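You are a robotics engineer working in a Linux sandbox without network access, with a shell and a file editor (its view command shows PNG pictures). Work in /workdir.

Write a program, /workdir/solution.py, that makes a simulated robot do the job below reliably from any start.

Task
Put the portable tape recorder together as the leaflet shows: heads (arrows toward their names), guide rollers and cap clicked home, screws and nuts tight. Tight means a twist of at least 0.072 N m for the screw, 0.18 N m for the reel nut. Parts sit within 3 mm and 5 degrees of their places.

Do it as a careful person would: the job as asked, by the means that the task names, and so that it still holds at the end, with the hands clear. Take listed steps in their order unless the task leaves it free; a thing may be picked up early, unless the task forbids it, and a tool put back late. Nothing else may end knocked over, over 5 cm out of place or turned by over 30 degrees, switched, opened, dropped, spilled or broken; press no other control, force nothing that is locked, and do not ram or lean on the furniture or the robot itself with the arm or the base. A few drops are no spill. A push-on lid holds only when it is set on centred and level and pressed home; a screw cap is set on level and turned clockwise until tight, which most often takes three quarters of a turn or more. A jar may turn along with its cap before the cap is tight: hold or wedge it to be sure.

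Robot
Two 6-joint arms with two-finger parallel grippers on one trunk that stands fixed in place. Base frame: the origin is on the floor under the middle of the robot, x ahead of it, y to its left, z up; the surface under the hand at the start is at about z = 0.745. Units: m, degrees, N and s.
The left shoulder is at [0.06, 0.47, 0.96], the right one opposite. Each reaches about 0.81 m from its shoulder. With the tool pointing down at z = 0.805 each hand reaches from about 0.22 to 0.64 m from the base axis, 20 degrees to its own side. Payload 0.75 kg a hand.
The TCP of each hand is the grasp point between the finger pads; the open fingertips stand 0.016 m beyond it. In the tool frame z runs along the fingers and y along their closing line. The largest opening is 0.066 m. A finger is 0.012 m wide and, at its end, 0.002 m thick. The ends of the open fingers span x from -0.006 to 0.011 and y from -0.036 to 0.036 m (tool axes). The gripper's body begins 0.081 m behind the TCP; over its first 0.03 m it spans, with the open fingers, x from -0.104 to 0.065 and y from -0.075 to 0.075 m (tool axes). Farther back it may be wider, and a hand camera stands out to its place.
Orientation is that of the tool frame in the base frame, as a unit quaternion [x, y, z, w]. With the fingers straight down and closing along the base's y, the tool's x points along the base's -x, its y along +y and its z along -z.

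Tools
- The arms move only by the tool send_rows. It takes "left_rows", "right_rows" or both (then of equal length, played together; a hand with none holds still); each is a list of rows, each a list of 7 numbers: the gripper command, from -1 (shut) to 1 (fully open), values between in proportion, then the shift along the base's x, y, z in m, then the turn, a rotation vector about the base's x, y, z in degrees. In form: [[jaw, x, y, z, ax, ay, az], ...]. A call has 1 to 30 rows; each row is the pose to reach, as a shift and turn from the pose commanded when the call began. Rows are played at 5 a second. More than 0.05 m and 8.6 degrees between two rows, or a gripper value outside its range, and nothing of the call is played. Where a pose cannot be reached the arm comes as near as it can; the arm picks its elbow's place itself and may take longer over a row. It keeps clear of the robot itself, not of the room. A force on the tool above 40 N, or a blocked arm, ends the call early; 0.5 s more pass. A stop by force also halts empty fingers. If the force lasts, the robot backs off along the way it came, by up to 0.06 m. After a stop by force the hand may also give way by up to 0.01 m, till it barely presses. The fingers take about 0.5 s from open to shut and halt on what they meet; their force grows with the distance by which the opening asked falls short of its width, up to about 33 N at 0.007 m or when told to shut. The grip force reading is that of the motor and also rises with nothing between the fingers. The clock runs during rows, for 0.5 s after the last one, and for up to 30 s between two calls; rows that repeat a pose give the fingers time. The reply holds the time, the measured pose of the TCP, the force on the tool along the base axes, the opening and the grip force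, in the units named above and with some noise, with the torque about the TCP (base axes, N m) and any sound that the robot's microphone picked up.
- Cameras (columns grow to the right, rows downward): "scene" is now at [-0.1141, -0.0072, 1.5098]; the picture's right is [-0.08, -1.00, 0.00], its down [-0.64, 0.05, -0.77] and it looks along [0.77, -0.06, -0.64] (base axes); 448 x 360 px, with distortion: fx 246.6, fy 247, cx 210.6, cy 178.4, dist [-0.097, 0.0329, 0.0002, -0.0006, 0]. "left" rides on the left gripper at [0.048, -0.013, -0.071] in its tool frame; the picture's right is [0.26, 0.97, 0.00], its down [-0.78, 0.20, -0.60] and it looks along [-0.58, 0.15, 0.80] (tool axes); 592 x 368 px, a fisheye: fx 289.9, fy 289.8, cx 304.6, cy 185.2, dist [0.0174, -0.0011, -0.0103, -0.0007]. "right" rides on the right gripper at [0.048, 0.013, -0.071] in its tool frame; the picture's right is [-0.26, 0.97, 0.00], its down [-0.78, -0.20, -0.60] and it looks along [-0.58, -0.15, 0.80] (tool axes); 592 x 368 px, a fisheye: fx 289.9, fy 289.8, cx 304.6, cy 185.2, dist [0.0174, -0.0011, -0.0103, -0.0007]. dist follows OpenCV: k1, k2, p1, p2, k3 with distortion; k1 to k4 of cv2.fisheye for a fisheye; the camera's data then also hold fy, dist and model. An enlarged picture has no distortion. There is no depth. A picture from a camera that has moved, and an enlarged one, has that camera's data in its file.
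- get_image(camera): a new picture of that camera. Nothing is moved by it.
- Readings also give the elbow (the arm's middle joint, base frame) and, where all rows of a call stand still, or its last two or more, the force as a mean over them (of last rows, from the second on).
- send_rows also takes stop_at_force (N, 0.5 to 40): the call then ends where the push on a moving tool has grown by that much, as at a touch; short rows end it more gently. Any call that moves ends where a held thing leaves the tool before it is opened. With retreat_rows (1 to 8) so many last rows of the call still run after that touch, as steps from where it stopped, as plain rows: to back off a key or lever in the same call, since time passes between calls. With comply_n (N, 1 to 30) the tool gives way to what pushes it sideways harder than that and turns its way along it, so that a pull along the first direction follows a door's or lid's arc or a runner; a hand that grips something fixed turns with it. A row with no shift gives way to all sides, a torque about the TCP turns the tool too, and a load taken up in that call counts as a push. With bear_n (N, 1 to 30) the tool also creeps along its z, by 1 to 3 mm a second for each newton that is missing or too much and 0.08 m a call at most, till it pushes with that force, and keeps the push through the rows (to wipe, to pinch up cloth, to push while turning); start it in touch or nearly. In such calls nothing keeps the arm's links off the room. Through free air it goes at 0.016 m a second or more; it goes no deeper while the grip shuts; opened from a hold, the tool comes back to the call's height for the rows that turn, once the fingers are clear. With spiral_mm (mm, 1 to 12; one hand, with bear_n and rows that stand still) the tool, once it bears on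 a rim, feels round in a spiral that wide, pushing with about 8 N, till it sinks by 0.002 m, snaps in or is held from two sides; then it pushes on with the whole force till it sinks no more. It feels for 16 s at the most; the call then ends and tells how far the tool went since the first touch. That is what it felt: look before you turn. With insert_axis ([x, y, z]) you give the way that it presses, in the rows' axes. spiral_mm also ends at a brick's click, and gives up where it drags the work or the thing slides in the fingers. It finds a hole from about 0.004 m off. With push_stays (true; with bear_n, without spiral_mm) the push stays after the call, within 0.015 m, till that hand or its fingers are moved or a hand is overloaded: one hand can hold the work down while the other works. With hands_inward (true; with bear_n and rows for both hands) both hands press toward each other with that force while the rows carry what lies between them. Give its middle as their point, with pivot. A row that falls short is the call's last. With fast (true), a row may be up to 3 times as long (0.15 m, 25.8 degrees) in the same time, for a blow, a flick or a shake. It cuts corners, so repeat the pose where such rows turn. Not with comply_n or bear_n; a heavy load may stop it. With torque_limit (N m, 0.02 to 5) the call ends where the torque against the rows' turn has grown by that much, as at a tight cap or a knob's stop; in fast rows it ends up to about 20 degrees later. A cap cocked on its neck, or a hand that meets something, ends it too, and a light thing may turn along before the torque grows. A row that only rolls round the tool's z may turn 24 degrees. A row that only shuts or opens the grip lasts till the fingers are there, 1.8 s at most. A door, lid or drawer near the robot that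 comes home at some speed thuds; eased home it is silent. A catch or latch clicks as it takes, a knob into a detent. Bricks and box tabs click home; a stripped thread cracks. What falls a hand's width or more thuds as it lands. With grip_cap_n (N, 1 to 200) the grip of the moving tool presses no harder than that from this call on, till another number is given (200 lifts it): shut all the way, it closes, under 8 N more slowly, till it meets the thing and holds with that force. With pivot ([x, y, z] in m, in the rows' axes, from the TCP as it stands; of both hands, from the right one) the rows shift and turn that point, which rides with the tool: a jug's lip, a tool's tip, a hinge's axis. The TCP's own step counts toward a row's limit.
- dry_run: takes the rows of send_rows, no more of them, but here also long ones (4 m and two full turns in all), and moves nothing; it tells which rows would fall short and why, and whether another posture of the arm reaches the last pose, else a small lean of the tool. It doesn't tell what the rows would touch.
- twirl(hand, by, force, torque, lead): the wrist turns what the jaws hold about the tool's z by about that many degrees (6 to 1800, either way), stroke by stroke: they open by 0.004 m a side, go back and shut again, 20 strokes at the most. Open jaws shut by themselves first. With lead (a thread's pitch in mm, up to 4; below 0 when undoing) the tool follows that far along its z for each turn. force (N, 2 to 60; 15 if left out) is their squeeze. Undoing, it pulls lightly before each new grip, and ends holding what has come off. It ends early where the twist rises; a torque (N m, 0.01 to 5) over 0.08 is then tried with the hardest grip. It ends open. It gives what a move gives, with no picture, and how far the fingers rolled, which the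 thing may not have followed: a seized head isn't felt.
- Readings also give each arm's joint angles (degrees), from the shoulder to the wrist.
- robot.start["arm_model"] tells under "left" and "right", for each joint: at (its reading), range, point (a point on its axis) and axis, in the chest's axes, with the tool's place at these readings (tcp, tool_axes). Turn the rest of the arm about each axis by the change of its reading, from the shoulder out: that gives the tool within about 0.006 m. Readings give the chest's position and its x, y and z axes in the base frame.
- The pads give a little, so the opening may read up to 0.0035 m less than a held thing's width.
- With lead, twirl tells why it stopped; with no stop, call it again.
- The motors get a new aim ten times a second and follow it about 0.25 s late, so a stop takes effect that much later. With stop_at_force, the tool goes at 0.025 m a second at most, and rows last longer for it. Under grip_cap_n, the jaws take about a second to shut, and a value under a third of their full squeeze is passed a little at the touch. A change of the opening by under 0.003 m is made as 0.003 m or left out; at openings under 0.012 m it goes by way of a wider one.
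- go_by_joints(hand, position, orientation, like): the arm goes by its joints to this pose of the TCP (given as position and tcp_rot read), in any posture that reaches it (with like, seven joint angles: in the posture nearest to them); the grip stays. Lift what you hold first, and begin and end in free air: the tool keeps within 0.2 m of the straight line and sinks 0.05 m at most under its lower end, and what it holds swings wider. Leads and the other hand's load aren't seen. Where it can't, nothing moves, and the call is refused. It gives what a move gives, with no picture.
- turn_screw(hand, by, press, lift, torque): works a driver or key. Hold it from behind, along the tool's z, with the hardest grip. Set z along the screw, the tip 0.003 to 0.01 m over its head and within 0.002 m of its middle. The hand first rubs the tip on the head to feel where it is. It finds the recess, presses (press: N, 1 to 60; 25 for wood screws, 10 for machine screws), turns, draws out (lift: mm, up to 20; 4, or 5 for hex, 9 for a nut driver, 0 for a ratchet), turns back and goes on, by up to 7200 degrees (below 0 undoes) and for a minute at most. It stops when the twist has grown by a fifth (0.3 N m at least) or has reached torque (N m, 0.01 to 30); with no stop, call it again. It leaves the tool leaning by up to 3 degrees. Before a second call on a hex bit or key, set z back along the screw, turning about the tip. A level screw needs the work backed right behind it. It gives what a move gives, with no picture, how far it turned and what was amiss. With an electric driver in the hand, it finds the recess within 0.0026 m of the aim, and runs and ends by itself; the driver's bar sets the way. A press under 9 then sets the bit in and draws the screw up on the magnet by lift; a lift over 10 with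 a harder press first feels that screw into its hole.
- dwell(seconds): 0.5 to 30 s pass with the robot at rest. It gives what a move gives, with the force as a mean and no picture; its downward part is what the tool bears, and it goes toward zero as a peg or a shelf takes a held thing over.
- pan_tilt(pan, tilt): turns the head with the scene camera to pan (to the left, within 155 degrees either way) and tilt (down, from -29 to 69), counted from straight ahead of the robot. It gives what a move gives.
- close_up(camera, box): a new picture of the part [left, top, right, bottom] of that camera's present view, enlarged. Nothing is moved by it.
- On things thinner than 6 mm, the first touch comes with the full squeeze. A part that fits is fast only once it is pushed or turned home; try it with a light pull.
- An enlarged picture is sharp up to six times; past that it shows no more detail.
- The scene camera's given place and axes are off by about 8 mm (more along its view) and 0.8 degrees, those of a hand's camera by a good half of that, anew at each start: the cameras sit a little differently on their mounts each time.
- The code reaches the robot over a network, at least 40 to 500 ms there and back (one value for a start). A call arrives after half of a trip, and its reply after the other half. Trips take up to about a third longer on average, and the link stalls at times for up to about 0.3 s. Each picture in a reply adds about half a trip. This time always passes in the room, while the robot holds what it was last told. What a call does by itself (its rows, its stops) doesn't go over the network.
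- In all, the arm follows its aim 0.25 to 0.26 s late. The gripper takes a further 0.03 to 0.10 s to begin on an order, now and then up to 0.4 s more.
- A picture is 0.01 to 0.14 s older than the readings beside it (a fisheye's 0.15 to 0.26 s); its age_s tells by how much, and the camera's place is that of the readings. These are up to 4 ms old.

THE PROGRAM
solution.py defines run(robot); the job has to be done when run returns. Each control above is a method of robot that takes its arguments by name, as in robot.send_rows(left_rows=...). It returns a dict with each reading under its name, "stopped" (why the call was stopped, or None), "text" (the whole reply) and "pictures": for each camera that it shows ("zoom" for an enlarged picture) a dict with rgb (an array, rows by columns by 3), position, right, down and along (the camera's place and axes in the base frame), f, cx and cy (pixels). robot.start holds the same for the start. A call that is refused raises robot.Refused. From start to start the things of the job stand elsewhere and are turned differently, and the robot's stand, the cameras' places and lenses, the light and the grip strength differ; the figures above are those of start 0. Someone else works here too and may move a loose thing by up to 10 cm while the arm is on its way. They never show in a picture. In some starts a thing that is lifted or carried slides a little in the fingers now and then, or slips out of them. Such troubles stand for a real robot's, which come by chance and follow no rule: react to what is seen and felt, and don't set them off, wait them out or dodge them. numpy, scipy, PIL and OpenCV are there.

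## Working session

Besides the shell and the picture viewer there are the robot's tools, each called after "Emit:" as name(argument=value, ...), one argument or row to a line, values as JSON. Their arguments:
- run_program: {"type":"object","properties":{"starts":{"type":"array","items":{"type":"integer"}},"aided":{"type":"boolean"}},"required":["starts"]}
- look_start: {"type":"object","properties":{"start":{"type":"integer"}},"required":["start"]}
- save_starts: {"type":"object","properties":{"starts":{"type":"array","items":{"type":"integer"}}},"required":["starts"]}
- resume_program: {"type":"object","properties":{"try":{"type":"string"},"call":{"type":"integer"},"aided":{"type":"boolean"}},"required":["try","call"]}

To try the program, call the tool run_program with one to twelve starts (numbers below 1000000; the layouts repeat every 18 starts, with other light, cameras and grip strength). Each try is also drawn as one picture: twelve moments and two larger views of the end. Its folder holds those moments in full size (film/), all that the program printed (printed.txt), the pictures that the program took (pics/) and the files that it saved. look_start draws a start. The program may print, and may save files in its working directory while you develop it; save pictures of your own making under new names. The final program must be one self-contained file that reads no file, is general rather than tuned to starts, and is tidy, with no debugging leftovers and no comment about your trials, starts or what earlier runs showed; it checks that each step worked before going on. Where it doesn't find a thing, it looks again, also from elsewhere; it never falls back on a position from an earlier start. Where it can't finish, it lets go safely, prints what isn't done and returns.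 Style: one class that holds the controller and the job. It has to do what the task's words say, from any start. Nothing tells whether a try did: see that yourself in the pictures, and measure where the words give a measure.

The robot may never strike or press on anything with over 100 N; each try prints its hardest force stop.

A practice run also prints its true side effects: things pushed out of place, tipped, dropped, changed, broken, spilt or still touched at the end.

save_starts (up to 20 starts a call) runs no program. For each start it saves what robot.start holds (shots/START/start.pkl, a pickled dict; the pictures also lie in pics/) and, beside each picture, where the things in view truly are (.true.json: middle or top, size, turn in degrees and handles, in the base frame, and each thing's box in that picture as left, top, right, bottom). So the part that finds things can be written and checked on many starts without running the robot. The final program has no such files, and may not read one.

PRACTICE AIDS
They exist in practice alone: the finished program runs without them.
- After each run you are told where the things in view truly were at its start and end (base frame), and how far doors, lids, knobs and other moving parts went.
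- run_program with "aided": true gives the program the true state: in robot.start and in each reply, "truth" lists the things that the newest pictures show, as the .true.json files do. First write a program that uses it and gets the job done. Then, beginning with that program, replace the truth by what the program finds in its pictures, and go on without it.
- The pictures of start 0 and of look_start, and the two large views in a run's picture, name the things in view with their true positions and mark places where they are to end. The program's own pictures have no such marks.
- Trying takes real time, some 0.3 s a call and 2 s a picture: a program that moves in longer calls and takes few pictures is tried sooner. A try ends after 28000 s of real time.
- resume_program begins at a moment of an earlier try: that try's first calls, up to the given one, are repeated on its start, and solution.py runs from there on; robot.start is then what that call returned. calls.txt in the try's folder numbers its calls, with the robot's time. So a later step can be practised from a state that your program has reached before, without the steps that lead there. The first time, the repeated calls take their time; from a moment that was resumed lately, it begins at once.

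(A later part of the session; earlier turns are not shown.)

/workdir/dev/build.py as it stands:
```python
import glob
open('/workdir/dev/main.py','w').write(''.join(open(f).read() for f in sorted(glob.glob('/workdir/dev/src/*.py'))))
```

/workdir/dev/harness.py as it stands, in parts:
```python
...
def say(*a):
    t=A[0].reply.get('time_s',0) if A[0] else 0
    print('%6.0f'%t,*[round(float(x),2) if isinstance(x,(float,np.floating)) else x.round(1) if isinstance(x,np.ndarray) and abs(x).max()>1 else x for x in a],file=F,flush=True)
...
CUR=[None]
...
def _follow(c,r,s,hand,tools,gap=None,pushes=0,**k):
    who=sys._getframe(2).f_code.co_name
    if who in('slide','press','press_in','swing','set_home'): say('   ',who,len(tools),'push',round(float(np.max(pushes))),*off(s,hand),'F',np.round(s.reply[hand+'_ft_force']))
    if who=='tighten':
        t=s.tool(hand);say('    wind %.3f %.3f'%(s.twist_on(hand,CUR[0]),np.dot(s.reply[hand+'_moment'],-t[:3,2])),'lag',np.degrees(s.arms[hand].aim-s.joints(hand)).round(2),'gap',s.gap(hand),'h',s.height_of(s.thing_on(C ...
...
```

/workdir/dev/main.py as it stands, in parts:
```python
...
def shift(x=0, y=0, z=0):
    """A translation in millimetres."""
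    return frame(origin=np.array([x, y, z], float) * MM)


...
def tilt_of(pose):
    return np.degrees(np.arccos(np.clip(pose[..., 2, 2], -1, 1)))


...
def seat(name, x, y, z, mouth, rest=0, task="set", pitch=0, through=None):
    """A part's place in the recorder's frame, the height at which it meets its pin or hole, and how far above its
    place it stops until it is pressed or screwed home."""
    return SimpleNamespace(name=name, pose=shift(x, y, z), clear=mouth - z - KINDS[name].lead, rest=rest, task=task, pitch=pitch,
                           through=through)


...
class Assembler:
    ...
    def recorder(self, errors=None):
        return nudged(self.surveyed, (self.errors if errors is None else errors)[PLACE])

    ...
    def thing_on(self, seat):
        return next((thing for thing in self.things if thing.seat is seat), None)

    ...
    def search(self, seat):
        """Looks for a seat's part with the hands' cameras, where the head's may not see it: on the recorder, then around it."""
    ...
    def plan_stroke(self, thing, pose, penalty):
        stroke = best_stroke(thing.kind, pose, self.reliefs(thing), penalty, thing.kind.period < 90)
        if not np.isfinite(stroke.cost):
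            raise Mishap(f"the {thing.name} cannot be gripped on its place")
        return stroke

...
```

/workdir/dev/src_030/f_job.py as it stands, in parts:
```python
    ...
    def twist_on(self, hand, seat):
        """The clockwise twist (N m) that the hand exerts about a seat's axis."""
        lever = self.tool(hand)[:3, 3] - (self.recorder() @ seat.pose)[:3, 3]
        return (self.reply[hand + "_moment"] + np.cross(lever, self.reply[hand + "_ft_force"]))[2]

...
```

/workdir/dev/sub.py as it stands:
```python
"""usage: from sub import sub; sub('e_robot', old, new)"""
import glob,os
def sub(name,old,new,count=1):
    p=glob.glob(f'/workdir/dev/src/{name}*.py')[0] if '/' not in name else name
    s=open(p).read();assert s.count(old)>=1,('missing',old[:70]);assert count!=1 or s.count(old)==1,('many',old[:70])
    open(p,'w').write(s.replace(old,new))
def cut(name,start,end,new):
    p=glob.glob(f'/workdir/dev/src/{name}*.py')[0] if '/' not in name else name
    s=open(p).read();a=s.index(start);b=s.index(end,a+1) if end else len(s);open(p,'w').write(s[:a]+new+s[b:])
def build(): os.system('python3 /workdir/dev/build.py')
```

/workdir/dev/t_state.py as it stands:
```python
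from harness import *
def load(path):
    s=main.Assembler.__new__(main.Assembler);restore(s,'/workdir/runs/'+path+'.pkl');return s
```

```bash
cd /tmp/fake/start3; grep -A32 CRASH log.txt | tail -14 | cut -c1-200; cd /workdir/runs; grep -v '##' 029_start160/log.txt | sed -n '/screw 4 insert/,$p' | grep -E "MEASURE|TAKE|STROKE|MISHAP|=====" | head -24 | cut -c1-170; echo;  grep -v '##' 029_start156/log.txt | sed -n '/screw 4 insert/,$p' | grep -E "MEASURE screw|TAKE|STROKE|MISHAP|=====|swing" | head -40 | cut -c1-170
```

```text
    {"set": self.set_home, "click": self.click, "screw": self.tighten}[seat.task](thing)
    ~~~~~~~~~~~~~~~~~~~~~~~~~~~~~~~~~~~~~~~~~~~~~~~~~~~~~~~~~~~~~~~~~~~~~~~~~~~~~^^^^^^^
  File "/workdir/dev/main.py", line 1998, in tighten
    stopped = self.follow(hand, path[1:], 0, pushes=2, torque_limit=twist + 0.025 * streak) or ""
              ~~~~~~~~~~~^^^^^^^^^^^^^^^^^^^^^^^^^^^^^^^^^^^^^^^^^^^^^^^^^^^^^^^^^^^^^^^^^^
  File "/workdir/dev/harness.py", line 19, in g
    if after: after(c,r,*a,**k)
              ~~~~~^^^^^^^^^^^^
  File "/workdir/dev/harness.py", line 79, in _follow
    t=s.tool(hand);say('    wind %.3f %.3f'%(s.twist_on(hand,CUR[0]),np.dot(s.reply[hand+'_moment'],-t[:3,2])),'lag',np.degrees(s.arms[hand].aim-s.joints(hand)).round(2),'gap',s.gap(hand),'h',s.height
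                                             ^^^^^^^^^^
AttributeError: 'Assembler' object has no attribute 'twist_on'. Did you mean: 'thing_on'?

   576 END 4 done; mishaps 0 cpu 66.05 MB 251
   557 ===== screw 4 insert
   557 TAKE screw right lean -60 cost 2.58 rise 0.0 last True end [455.3  14.5 832.9] 30 0 tilts 21 60 cpu 74.95
   584   MEASURE head cover True 0.77 [-0.1 -1.2  1.7] yaw -0.88 tilt 0.64 truth []
   589   MEASURE head cover True 0.79 [ 0.1 -1.1  2.9] yaw -0.02 tilt 0.27 truth []
   616   MEASURE screw True 0.58 [-0.  -0.1  3.2] yaw -0.17 tilt 0.65 truth []
   616 ===== screw 5 insert
   616 TAKE screw right lean -50 cost 2.13 rise 0.0 last True end [ 455.8 -113.5  833.2] 130 0 tilts 31 50 cpu 78.1
   649   MEASURE head cover True 0.84 [-0.1  0.4 -0.3] yaw 0.07 tilt 0.59 truth []
   652   MEASURE head cover True 0.86 [-0.2  0.  -1. ] yaw -0.04 tilt 0.48 truth []
   668   MEASURE screw True 0.78 [0.1 0.  3.5] yaw -0.31 tilt 0.47 truth []
   668 ===== screw 4 finish
   668 MISHAP screw: the screw cannot be gripped on its place
   676 ===== screw 4 finish
   676 MISHAP screw: the screw cannot be gripped on its place
   676 ===== screw 4 finish
   676 MISHAP screw: the screw cannot be gripped on its place
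   676 ===== screw 4 finish
   676 MISHAP screw: the screw cannot be gripped on its place
   676 ===== screw 4 finish
   676 MISHAP screw: the screw cannot be gripped on its place

   486 ===== screw 4 insert
   486 TAKE screw left lean 100 cost 3.84 rise 0.0 last False end [375.5 -38.5 747.3] -75 81 tilts 19 19 cpu 67.37
   520 TAKE screw right lean 40 cost 1.05 rise 0.0 last True end [506.2  41.8 833.3] 74 0 tilts 41 40 cpu 70.17
   578     swing 8 push 4 [-0.3 -0.7  3.8] 0.6 F [-3. -4.  8.]
   582   MEASURE screw True 0.67 [0.2 0.1 3.8] yaw -0.44 tilt 0.78 truth []
   582 ===== screw 5 insert
   582 TAKE screw left lean -80 cost 6.2 rise 0.0 last False end [408.9 142.9 747.3] -135 81 tilts 1 1 cpu 74.54
   622 TAKE screw right lean -40 cost 1.87 rise 0.0 last True end [536.3 -82.  833.7] 23 0 tilts 41 40 cpu 76.59
   679     swing 8 push 4 [-0.8 -2.6  4.1] 0.9 F [-4. -6.  6.]
   683   MEASURE screw False 0.14 [-0.9 -2.7  4. ] yaw 49.78 tilt 0.94 truth []
   683 MISHAP screw: the screw does not show on its place
   691   MEASURE screw True 0.26 [-0.   0.1  4. ] yaw 0.08 tilt 0.4 truth []
   695 ===== screw 4 finish
   695 STROKE left -110 cost 2.61 tilt 35.02
   716   MEASURE screw True 0.62 [-0.   0.   4.1] yaw -0.03 tilt 0.52 truth []
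   764   MEASURE screw True 0.54 [0.  0.  2.6] yaw -1.21 tilt 0.82 truth []
   796   MEASURE screw True 0.62 [ 0.1 -0.   2. ] yaw -0.51 tilt 0.61 truth []
   828   MEASURE screw True 0.55 [ 0.  -0.   0.6] yaw -0.14 tilt 0.46 truth []
   859   MEASURE screw True 0.62 [ 0.  -0.  -0.4] yaw -0.59 tilt 0.18 truth []
   891   MEASURE screw True 0.73 [ 0.1  0.  -1.1] yaw -0.26 tilt 0.97 truth []
   909   MEASURE screw True 0.8 [-0.  -0.2 -0.5] yaw -0.62 tilt 0.84 truth []
   909 ===== screw 5 finish
   909 STROKE right -110 cost 2.52 tilt 34.93
   922   MEASURE screw True 0.29 [ 0.1  0.  -2.2] yaw 0.18 tilt 3.06 truth []
   938 MISHAP screw: the screw is not between the fingers
   944 ===== screw 5 finish
   944 STROKE right -110 cost 2.52 tilt 34.92
   967   MEASURE screw False 0.17 [ 0.1  0.  -2.2] yaw 0.18 tilt 3.06 truth []
   967 MISHAP screw: the screw does not show on its place
   976   MEASURE screw True 0.33 [-0.2  0.  -2. ] yaw -0.03 tilt 1.13 truth []
   980 ===== screw 5 finish
   980 STROKE right -110 cost 2.52 tilt 34.92
  1002   MEASURE screw True 0.27 [ 0.  -0.1 -3.4] yaw -0.19 tilt 0.6 truth []
  1017 MISHAP screw: the screw is not between the fingers
  1023 ===== screw 5 finish
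  1023 STROKE right -110 cost 2.52 tilt 34.91
  1043   MEASURE screw False 0.0 [ 0.  -0.1 -3.4] yaw -0.19 tilt 0.6 truth []
  1043 MISHAP screw: the screw does not show on its place
```

```bash
cd /workdir/dev; python3 - <<'E'
from sub import *
sub('/workdir/dev/harness.py',"""say('    wind %.3f %.3f'%(s.twist_on(hand,CUR[0]),""","""tw=(s.reply[hand+'_moment']+np.cross(t[:3,3]-(s.recorder()@CUR[0].pose)[:3,3],s.reply[hand+'_ft_force']))[2];say('    wind %.3f %.3f'%(tw,""")
sub('/workdir/dev/harness.py',"""'F',np.round(s.reply[hand+'_ft_force']))
def _creep0""","""'F',np.round(s.reply[hand+'_ft_force']),'TQ %.3f'%k['torque_limit'] if r and 'torque' in r else '')
def _creep0""")
E
cd ../runs; grep -v '##' 029_start156/log.txt | awk '$1>=645 && $1<=684' | cut -c1-150; echo; grep -v '##' 029_start148/log.txt | awk '$1>=1225 && $1<=1280' | cut -c1-150;  echo; grep -v '##' 029_start150/log.txt | awk '$1>=590 && $1<=630' | cut -c1-150
cd ../dev; cat > t_strokes.py <<'E'
from t_state import *
import re
for f in sorted(glob.glob('/workdir/runs/029*/log.txt')+glob.glob('/workdir/runs/030*/log.txt')):
    L=open(f).read();R=f.split('/')[-2];m=re.search(r'screw 4 finish\n\s*\d+ state at call (\d+)',L)
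    if not m: continue
    s=load(R+'/state%04d'%int(m[1]));out=[]
    for i in (4,5):
        t=s.thing_on(SEATS[i])
        if t:
            try: k=s.plan_stroke(t,shift(z=THREADS['screw'][0]+.7)@s.recorder()@t.seat.pose,np.where(TURNS<0,200/abs(TURNS+.01),np.inf));out+=[k.hand[0]+str(k.by),'c%.1f'%k.cost,'t%d'%(180-tilt_of(k.grasp))]
            except Mishap: out+=['NONE']
    print(R,*out)
E
python3 t_strokes.py
```

```text
   647   settle 12 calls, miss [-0.3  0.2 -0.8] of 0.6 Fz -2.4
   650   settle 3 calls, miss [-0.4  0.1 -1. ] of 0.6 Fz 2.5
   650   second 0.73 [-0.1  0.1 -0.4  0.7 -0.  -0.1]
   651   grip 0 -> 7.8 33.1
   661 look right -> v056
   661   held 0.68 grip at [ 3.4  0.1 14.6] slid [-1.2  0.1  1.4] [-0.1 -3.1  0.3] gap 7.8
   661   rec True 0.84 89 [-0.1 -0.7 -0.1  0.   0.1  0. ]
   661   MEASURE head cover True 0.9 [-0.7  0.7  0.5] yaw 0.96 tilt 0.71 truth []
   663   settle 1 calls, miss [ 0.  -0.3  0.9] of 1 Fz 2.0
   664 look right -> v057
   664   held 0.67 grip at [ 3.3  0.1 14.8] slid [-0.13  0.01  0.16] [ 0.1 -0.6  0.1] gap 7.8
   664   rec True 0.80 80 [-0.1 -0.2  0.1  0.   0.  -0. ]
   664   MEASURE head cover True 0.93 [-0.8  1.  -0.2] yaw 0.81 tilt 0.4 truth []
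   666   settle 3 calls, miss [-0.2 -0.1  0.3] of 0.5 Fz 1.2
   670     creep False 4 -0.2 -0.1 3.8 | [-0.2  1.  13.7] 0.4 F [0. 1. 2.]
   672     creep True 3 -0.6 -0.4 1.5 | [-0.1  1.2 11.7] 0.5 F [-1. -2.  2.]
   673     slide 3 push 0 [-0.3  1.4 11.5] 0.3 F [-1.  1.  5.]
   677     slide 17 push 3 [ 1.7 -2.9  5.3] 0.7 F [-2. -2.  2.]
   679     swing 8 push 4 [-0.8 -2.6  4.1] 0.9 F [-4. -6.  6.]
   681   grip 18 -> 17.8 0.0
   683 look right -> v058
   683   rec True 0.79 247 [-0.7 -0.  -0.   0.3  0.3  0.1]
   683   MEASURE screw False 0.14 [-0.9 -2.7  4. ] yaw 49.78 tilt 0.94 truth []
   683 MISHAP screw: the screw does not show on its place
   683    in ['run', 'advance', 'insert', 'inspect']
   684   grip 27.8 -> 27.8 0.2

  1229 look left -> v084
  1229   held 0.53 0.63 grip at [-0.2 -0.2 14.5] slid [-0.4 -0.2  1.4] [  1.  -11.6  -0.9] gap 7.8
  1229   rec True 0.77 96 [-0.1 -0.8  1.   0.3  0.  -0. ]
  1229   MEASURE head cover True 0.83 [-0.  -1.  -0.4] yaw 0.53 tilt 0.92 truth []
  1243   settle 12 calls, miss [-0.   0.9  0.6] of 1 Fz 1.5
  1244 look left -> v085
  1244   held 0.61 grip at [-0.3  0.1 14.4] slid [-0.12  0.35 -0.15] [-0.8  0.1  0.5] gap 7.8
  1244   rec True 0.71 95 [-0.3 -0.6  0.6  0.1 -0.  -0.1]
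  1244   MEASURE head cover True 0.69 [ 0.4 -1.8 -0.5] yaw 0.3 tilt 1.92 truth []
  1258   settle 14 calls, miss [-0.6  1.6 -4.1] of 0.5 Fz 0.3
  1262     creep False 4 -0.6 1.6 -0.6 | [ 0.8 -1.2 15.3] 3.4 F [ 1. -2. -0.]
  1266     creep False 4 0.4 1.1 3.1 | [-0.5 -0.8 14.3] 3.1 F [-3.  4.  1.]
  1268     slide 3 push 0 [ 8.7 11.1 18.6] 1.4 F [-7.  7.  5.]
  1272     slide 17 push 3 [13.3 16.6  4.6] 1.0 F [-5.  5. -1.]
  1274     swing 8 push 4 [31.1 13.1 -6.8] 2.3 F [-10.   7.   1.]
  1277   grip 18 -> 17.7 0.0
  1279 look left -> v086
  1279   rec True 0.75 148 [-0.5  0.7 -0.8  0.4 -0.3  0. ]
  1279   MEASURE screw False 0.0 [32.3 13.3 -9.4] yaw -148.85 tilt 2.43 truth []
  1279 MISHAP screw: the screw does not show on its place
  1279    in ['run', 'advance', 'insert', 'inspect']

   596   settle 10 calls, miss [-0.2 -0.2 -1.2] of 0.5 Fz 0.2
   599     creep True 3 -0.2 -0.2 2.3 | [ 0.1 -0.6 15.6] 0.7 F [-9. -4.  3.]
   602     creep False 4 0.2 -0.1 3.4 | [-0.6  1.1 15.6] 0.7 F [9. 3. 3.]
   604     slide 3 push 0 [-0.2  2.1 15.6] 0.3 F [-10.  -4.   2.]
   608     slide 17 push 3 [ 1.8 -0.1 13.3] 0.6 F [ 3.  1. -2.]
   609     slide 3 push 0 [ 0.3  1.9 12.4] 0.2 F [-9. -3.  2.]
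   613     slide 17 push 3 [2.6 0.5 9.1] 0.4 F [-4.  0. -3.]
   615     slide 3 push 0 [1.3 1.5 8.6] 0.1 F [-7. -5.  2.]
   617   !! stopped in row 3 (right hand): the held thing left the tool; the commanded pose is now the measured one ['follow', 'g', 'slide', 'insert',
   617     slide 3 push 6 [2.9 3.7 7.9] 0.2 F [ 2.  1. -0.]
   617 MISHAP screw: the screw is not between the fingers
   617    in ['run', 'advance', 'insert', 'slide', 'check_grip']
   618   grip 10.0 -> 10.0 0.0
029_start144 r-90 c3.0 t40 r-240 c1.4 t0
029_start145 l-130 c1.7 t25 r-120 c2.2 t35
029_start147 l-110 c2.5 t35 r-240 c1.5 t0
029_start149 l-240 c1.0 t5 l-100 c2.3 t30
029_start150 l-100 c2.8 t40 r-100 c2.4 t30
029_start153 l-100 c2.5 t35 r-130 c1.7 t25
029_start156 l-110 c2.4 t35 r-110 c2.3 t35
029_start159 l-240 c1.0 t5 l-110 c2.1 t30
029_start160 l-120 c2.1 t30 r-240 c1.0 t5
030_start164 l-120 c2.1 t30 r-240 c1.0 t0
030_start166 r-110 c2.4 t35 r-70 c4.6 t50
030_start170 l-240 c1.3 t0 r-110 c2.3 t35
030_start172 l-240 c1.0 t5 l-110 c2.1 t30
030_start174 l-110 c2.4 t35 r-110 c2.3 t35
030_start176 l-140 c1.6 t20
```

```bash
cd /workdir; cat solution.py; cat dev/full.py; wc dev/main.py; cat dev/harness.py
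```

```text
import sys
sys.path.insert(0,'/workdir/dev')
from exp10 import run
from harness import *
def job(s):
    LIMIT.update(time=3500,mishaps=5);s.run()
run=guarded(job)
  2149  14460 117413 dev/main.py
"""dev only: logging wrappers round the program"""
import os,traceback,builtins,resource
from dbg import *
START=int(os.getcwd().split('start')[-1]) if 'start' in os.getcwd() else -1
F=open('log.txt','w') if START>=0 else sys.stdout
CALLS=[];N=[0];A=[None];FITS=[];VIEW=[None];LIMIT=dict(time=9e9,mishaps=99);MIS=[];TRUTH=[[]]
class Enough(Exception): pass
def say(*a):
    t=A[0].reply.get('time_s',0) if A[0] else 0
    print('%6.0f'%t,*[round(float(x),2) if isinstance(x,(float,np.floating)) else x.round(1) if isinstance(x,np.ndarray) and abs(x).max()>1 else x for x in a],file=F,flush=True)
def mmdeg(s): return (np.array(s)*[1e3,1e3,1e3,57.3,57.3,57.3]).round(1)
def save(im,tag):
    N[0]+=1;n=f'v{N[0]:03d}_{tag}.jpg'.replace(' ','_');cv2.imwrite(n,im[...,::-1],[1,85]);return n
def wrap(name,before=None,after=None,cls=None):
    cls=cls or main.Assembler;f=getattr(cls,name)
    def g(*a,**k):
        c=before(*a,**k) if before else None
        r=f(*a,**k)
        if after: after(c,r,*a,**k)
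        return r
    setattr(cls,name,g)
def flush():
    v=VIEW[0]
    if v is not None: save(v.im,getattr(v,'hand','head'));VIEW[0]=None
def keep(v,s,**k):
    pickle.dump(dict(jpg=cv2.imencode('.jpg',v.rgb[...,::-1],[1,98,cv2.IMWRITE_JPEG_SAMPLING_FACTOR,cv2.IMWRITE_JPEG_SAMPLING_FACTOR_444])[1],f=v.f,cx=v.centre[0],cy=v.centre[1],pose=v.pose,mats=s.mats,truth=TRUTH[0],things=[(t.name,t.pose,t.seat and SEATS_ID[id(t.seat)]+1,t is s.held,t.done) for t in s.things],**k),open('v%03d.pkl'%(N[0]+1),'wb'))
SEATS_ID={id(x):i for i,x in enumerate(SEATS)}
def _look(c,v,s,*a,**k):
    flush();v.im=(np.sqrt(v.rgb/255)*255).astype(np.uint8);VIEW[0]=v;say('look',v.hand,'-> v%03d'%(N[0]+1));del FITS[:]
    keep(v,s,tool=s.tool(v.hand),gap=s.gap(v.hand),rec=s.recorder())
def _over(c,v,s):
    flush();v.im=(np.sqrt(v.rgb/255)*255).astype(np.uint8);say('overview',v.size,'-> v%03d'%(N[0]+1));keep(v,s,err=s.head_error);N[0]+=1;v.n=N[0]
def _spot(c,r,s,v): say('  spot',FITS[-1][0].score,r[:3,3]*1e3,yaw_of(r));draw(v,RECORDER.shape,r,v.im)
def _list(c,r,s,v,first):
    for t in s.things:
        draw(v,t.kind.shape,s.pose_of(t),v.im,(0,255,0) if t.seat else (255,0,0));cv2.putText(v.im,t.name[:6],tuple(np.int32(pixels(v,s.pose_of(t)[:3,3])+(15,-15)).tolist()),0,.6,(255,255,0),2)
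    cv2.imwrite('v%03d_head.jpg'%v.n,v.im[...,::-1]);cv2.imwrite('v%03d_floor.png'%v.n,np.uint8(np.dstack([(s.reliefs()[0]-TABLE).clip(0,.08)*3000,(s.floor>TABLE+MM)*128,s.bare*90]))[::-2,::-2])
    say('SURVEY',len(s.things),'rec',s.recorder()[:3,3]*1e3,yaw_of(s.recorder()),'err',np.degrees(s.errors[0:6]),np.degrees(s.errors[12:18]),mmdeg(s.errors[30:]),'cpu',time.process_time(),'MB',resource.getrusage(0).ru_maxrss//1000)
def _things(c,r,v,wanted,height,*a): say('  things',height,' '.join(f'{n[:2]+n[-3:]}:{f.merit:.2f}' for n,f in r))
_fit=main.fit
def fit_(view,shape,guess,cov,keep=4):
    t=time.process_time();r=_fit(view,shape,guess,cov,keep);FITS.append((r,mmdeg(apart(guess,r.pose)),time.process_time()-t));return r
main.fit=fit_
def _n(*a,**k): return len(FITS)
def _obs(c,r,s,view,shape,predict,least):
    f,d,t=max(FITS[c:],key=lambda f:f[0].score);say('  rec' if len(shape)>5 else '  fingers',r,' '.join('%.2f'%f[0].score for f in FITS[c:]),f.points,d)
    draw(view,shape,view.pose@predict(s.errors),VIEW[0].im,(255,0,0) if r else (255,0,255),9)
_sr=main.Assembler.sight_resting
def sight_resting(s,view,thing):
    c,n=thing.pose.copy(),len(FITS)
    try: r=_sr(s,view,thing);return r
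    except Mishap: r='NO';raise
    finally:
        fs=[f[0] for f in FITS[n:] if hasattr(f[0],'colour')];f=min(fs,key=lambda f:np.linalg.norm(f.pose[:3,3]-thing.pose[:3,3])) if r!='NO' else max(fs,key=lambda f:f.colour+.8*f.score)
        say('  rest',thing.name,r,f.colour,f.score,'moved',(carry(f.pose,thing.kind.middle)-carry(c,thing.kind.middle))*1e3,'at',carry(f.pose,thing.kind.middle)*1e3,'tilt',tilt_of(f.pose));draw(view,thing.kind.shape,f.pose,view.im,(0,255,0),9)
def _held0(s,view,*a): return s.held.pose.copy(),len(FITS)
def _held(c,r,s,view,*a):
    h=s.held;g=h.kind.holds[0][:3,3];c,n=c
    say('  held',' '.join('%.2f'%f[0].score for f in FITS[n:]),'grip at',carry(h.pose,g)*1e3,'slid',(carry(h.pose,g)-carry(c,g))*1e3,np.degrees(rotvec(h.pose[:3,:3]@c[:3,:3].T)).round(1),'gap',s.gap(view.hand));draw(view,h.kind.shape,s.tool(view.hand)@h.pose,view.im,(0,255,0),9)
def _send0(s,hand,*a,**k):
    if s.reply['time_s']>LIMIT['time']: raise Enough
    return s.arms[hand].aim.copy(),s.joints(hand)
def _send(c,r,s,hand,aims,*a,**k):
    CALLS.append(dict(hand=hand,aim0=c[0],q0=c[1],aim=aims[-1] if len(aims) else c[0],n=len(aims),q=s.joints(hand),lead=s.arms[hand].rising.copy(),F=s.reply[hand+'_ft_force'],M=s.reply[hand+'_moment'],t=s.reply['time_s'],w=s.gap(hand),stopped=r,caller=[sys._getframe(i).f_code.co_name for i in range(2,7)]))
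    if r: say('  !!',r[:130],CALLS[-1]['caller'])
def _settle0(s,*a,**k): return len(CALLS)
def _settle(c,r,s,hand,goal,within,*a,**k): say('  settle',len(CALLS)-c,'calls, miss',s.tip_miss(hand,goal).round(1),'of',within,'Fz',s.reply[hand+'_ft_force'][2])
def _take0(s,thing,leg): say('TAKE',thing.name,leg.hand,'lean',leg.lean,'cost',leg.cost,'rise',leg.rise,'last',leg.last,'end',leg.end[:3,3]*1e3,round(yaw_of(leg.end)),round(tilt_of(leg.end)),'tilts',round(180-tilt_of(leg.start@leg.hold@leaning(0,leg.lean))),round(180-tilt_of(leg.end@leg.hold@leaning(0,leg.lean))),'cpu',time.process_time())
def _grip0(s,hand,gap):
    if gap==0 and VIEW[0] is not None and len(FITS)==1 and not hasattr(FITS[0][0],'colour') and s.leg: say('  second',FITS[0][0].score,FITS[0][1]);draw(VIEW[0],THINGS[s.leg.name].shape,FITS[0][0].pose,VIEW[0].im,(0,255,0),9)
def _grip(c,r,s,hand,gap,**k): say('  grip',gap,'->',s.gap(hand),s.reply[hand+'_gripper_force'])
CUR=[None]
def off(s,hand):
    P=inv(s.recorder())@s.tool(hand)@(s.held.pose if s.held else FINGERTIPS);return (P[:3,3]-CUR[0].pose[:3,3])*1e3,round(float(tilt_of(P)),1)
def _follow(c,r,s,hand,tools,gap=None,pushes=0,**k):
    who=sys._getframe(2).f_code.co_name
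    if who in('slide','press','press_in','swing','set_home'): say('   ',who,len(tools),'push',round(float(np.max(pushes))),*off(s,hand),'F',np.round(s.reply[hand+'_ft_force']))
    if who=='tighten':
        t=s.tool(hand);tw=(s.reply[hand+'_moment']+np.cross(t[:3,3]-(s.recorder()@CUR[0].pose)[:3,3],s.reply[hand+'_ft_force']))[2];say('    wind %.3f %.3f'%(tw,np.dot(s.reply[hand+'_moment'],-t[:3,2])),'lag',np.degrees(s.arms[hand].aim-s.joints(hand)).round(2),'gap',s.gap(hand),'h',s.height_of(s.thing_on(CUR[0])),'F',np.round(s.reply[hand+'_ft_force']),'TQ %.3f'%k['torque_limit'] if r and 'torque' in r else '')
def _creep0(s,hand,goal,*a): return len(CALLS),s.tip_miss(hand,goal).round(1)
def _creep(c,r,s,hand,goal,*a):
    if sys._getframe(2).f_code.co_name!='settle': say('    creep',r,len(CALLS)-c[0],*c[1],'|',*off(s,hand),'F',np.round(s.reply[hand+'_ft_force']))
def _measure(c,r,s,view,t):
    f=min(FITS[c:],key=lambda f:np.linalg.norm(f[0].pose-s.pose_of(t)))[0] if r else max(FITS[c:],key=lambda f:f[0].score)[0];rec=[x for x in TRUTH[0] if 'tape' in x['name']]
    near=[x for x in TRUTH[0] if x['name']==t.name and np.linalg.norm(np.array(x['centre'])-(s.recorder()@t.seat.pose)[:3,3])<.05]
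    say('  MEASURE',t.name,r,f.score,((t.pose-t.seat.pose)[:3,3]*1e3).round(1),'yaw',yaw_of(t.pose),'tilt',tilt_of(t.pose),'truth',[(round((x['centre'][2]-TABLE-DECK-t.seat.pose[2,3]-t.kind.middle[2])*1e3,1),float(wrapped(x['yaw']-rec[0]['yaw'])) if rec else None,x.get('tilt')) for x in near])
    draw(view,t.kind.shape,f.pose,view.im,(0,255,0) if r else (255,0,255),9)
def _adv0(s,seat): CUR[0]=seat;say('=====',seat.name,SEATS_ID[id(seat)],'finish' if s.thing_on(seat) else 'insert');dump(s)
def _stroke(c,r,s,t,pose,pen): say('STROKE',r.hand,r.by,'cost',r.cost,'tilt',180-tilt_of(pose@r.grasp))
def tell(*a):
    say('MISHAP' if sys.exc_info()[0] else 'PRINT',*a);builtins.print(*a)
    if sys.exc_info()[0]:
        say('   in',[f.name for f in traceback.extract_tb(sys.exc_info()[2]) if f.name!='g'] if sys.exc_info()[0] is Mishap else traceback.format_exc());MIS.append(a[0].split(':')[0])
        if MIS.count(MIS[-1])>=LIMIT['mishaps']: raise Enough
def _side(c,r,view,pose): say('  SIDE',r,'was',round(yaw_of(pose)),'truth',[x['yaw'] for x in TRUTH[0] if x['name']=='head cover'])
def _play0(s,paths,**k): return {h:s.tool(h) for h in paths}
def _play(c,r,s,paths,**k):
    if len(paths)>1: say('TOW',r,*[x for h in paths for x in(h,((s.tool(h)-c[h])[:3,3]*1e3).round(1),'of',((paths[h][-1]-paths[h][0])[:3,3]*1e3).round(),np.round(s.reply[h+'_ft_force']),s.gap(h))])
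def _berth(c,r,s): say('BERTH',*((None,) if r is None else (r[:3,3]*1e3,yaw_of(r))))
def install():
    wrap('play',_play0,_play);wrap('berth',None,_berth)
    wrap('closed_side',None,_side,main)
    main.Assembler.sight_resting=sight_resting;main.print=tell;wrap('find_things',None,_things,main)
    for n,b,a in (('look',None,_look),('overview',None,_over),('spot_recorder',None,_spot),('list_things',None,_list),('observe',_n,_obs),('sight_held',_held0,_held),('send',_send0,_send),('settle',_settle0,_settle),('take',_take0,None),('grip',_grip0,_grip),('follow',None,_follow),('creep',_creep0,_creep),('measure',_n,_measure),('advance',_adv0,None),('plan_stroke',None,_stroke)): wrap(n,b,a)
class Counting:
    def __init__(s,robot): s.r=robot;s.n=0;s.start=robot.start;s.Refused=getattr(robot,'Refused',KeyError)
    def __getattr__(s,name):
        f=getattr(s.r,name)
        def g(**k):
            try: r=f(**k)
            except s.Refused as e: say('  REFUSED',name,str(e)[:200]);raise
            s.n+=1
            if r.get('truth') and r.get('pictures'): TRUTH[0]=r['truth']
            if name in('send_rows','go_by_joints'):
                extra=[l[:170] for l in r.get('text','').split('\n') if l and not l.startswith(('time_s','left_','right_','chest','head pan','left joints allow','right joints allow','stopped in','stops so far','truth'))]
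                if extra: say('  ##',s.n,extra)
            return r
        return g
def dump(s):
    d={k:v for k,v in s.__dict__.items() if k not in('robot','floor','bare','reply','things','held','offered')};d['bare']=cv2.imencode('.png',np.uint8(s.bare))[1];d['floor']=cv2.imencode('.png',np.uint8(((s.floor-TABLE)*1e3).round().clip(0,255)))[1]
    d['things']=[dict(t.__dict__,kind=None,seat=t.seat and SEATS_ID[id(t.seat)]+1) for t in s.things]
    pickle.dump(d,open('state%04d.pkl'%s.robot.n,'wb'));say('state at call',s.robot.n)
def restore(s,path):
    d=pickle.load(open(path,'rb'));s.__dict__.update(d);s.bare=cv2.imdecode(d['bare'],0)>0;s.floor=np.float32(cv2.imdecode(d['floor'],0)*MM+TABLE);s.held=s.offered=None
    if hasattr(s,'robot'): s.robot.n=int(path[-8:-4])
    s.things=[SimpleNamespace(**dict(t,kind=THINGS[t['name']],seat=t['seat'] and SEATS[t['seat']-1])) for t in d['things']]
def guarded(job):
    def run(robot):
        install();robot=Counting(robot);s=A[0]=main.Assembler(robot)
        try: job(s)
        except Enough: say('ENOUGH')
        except Exception: say('CRASH',traceback.format_exc())
        flush();pickle.dump(CALLS,open('calls.pkl','wb'));say('END',sum(t.done for t in s.things),'done; mishaps',len(MIS),'cpu',time.process_time(),'MB',resource.getrusage(0).ru_maxrss//1000)
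    return run
def only(indices): main.LEAFLET=[x for x in ([s for s in step if SEATS_ID[id(s)] in indices] for step in LEAFLET) if x]
```

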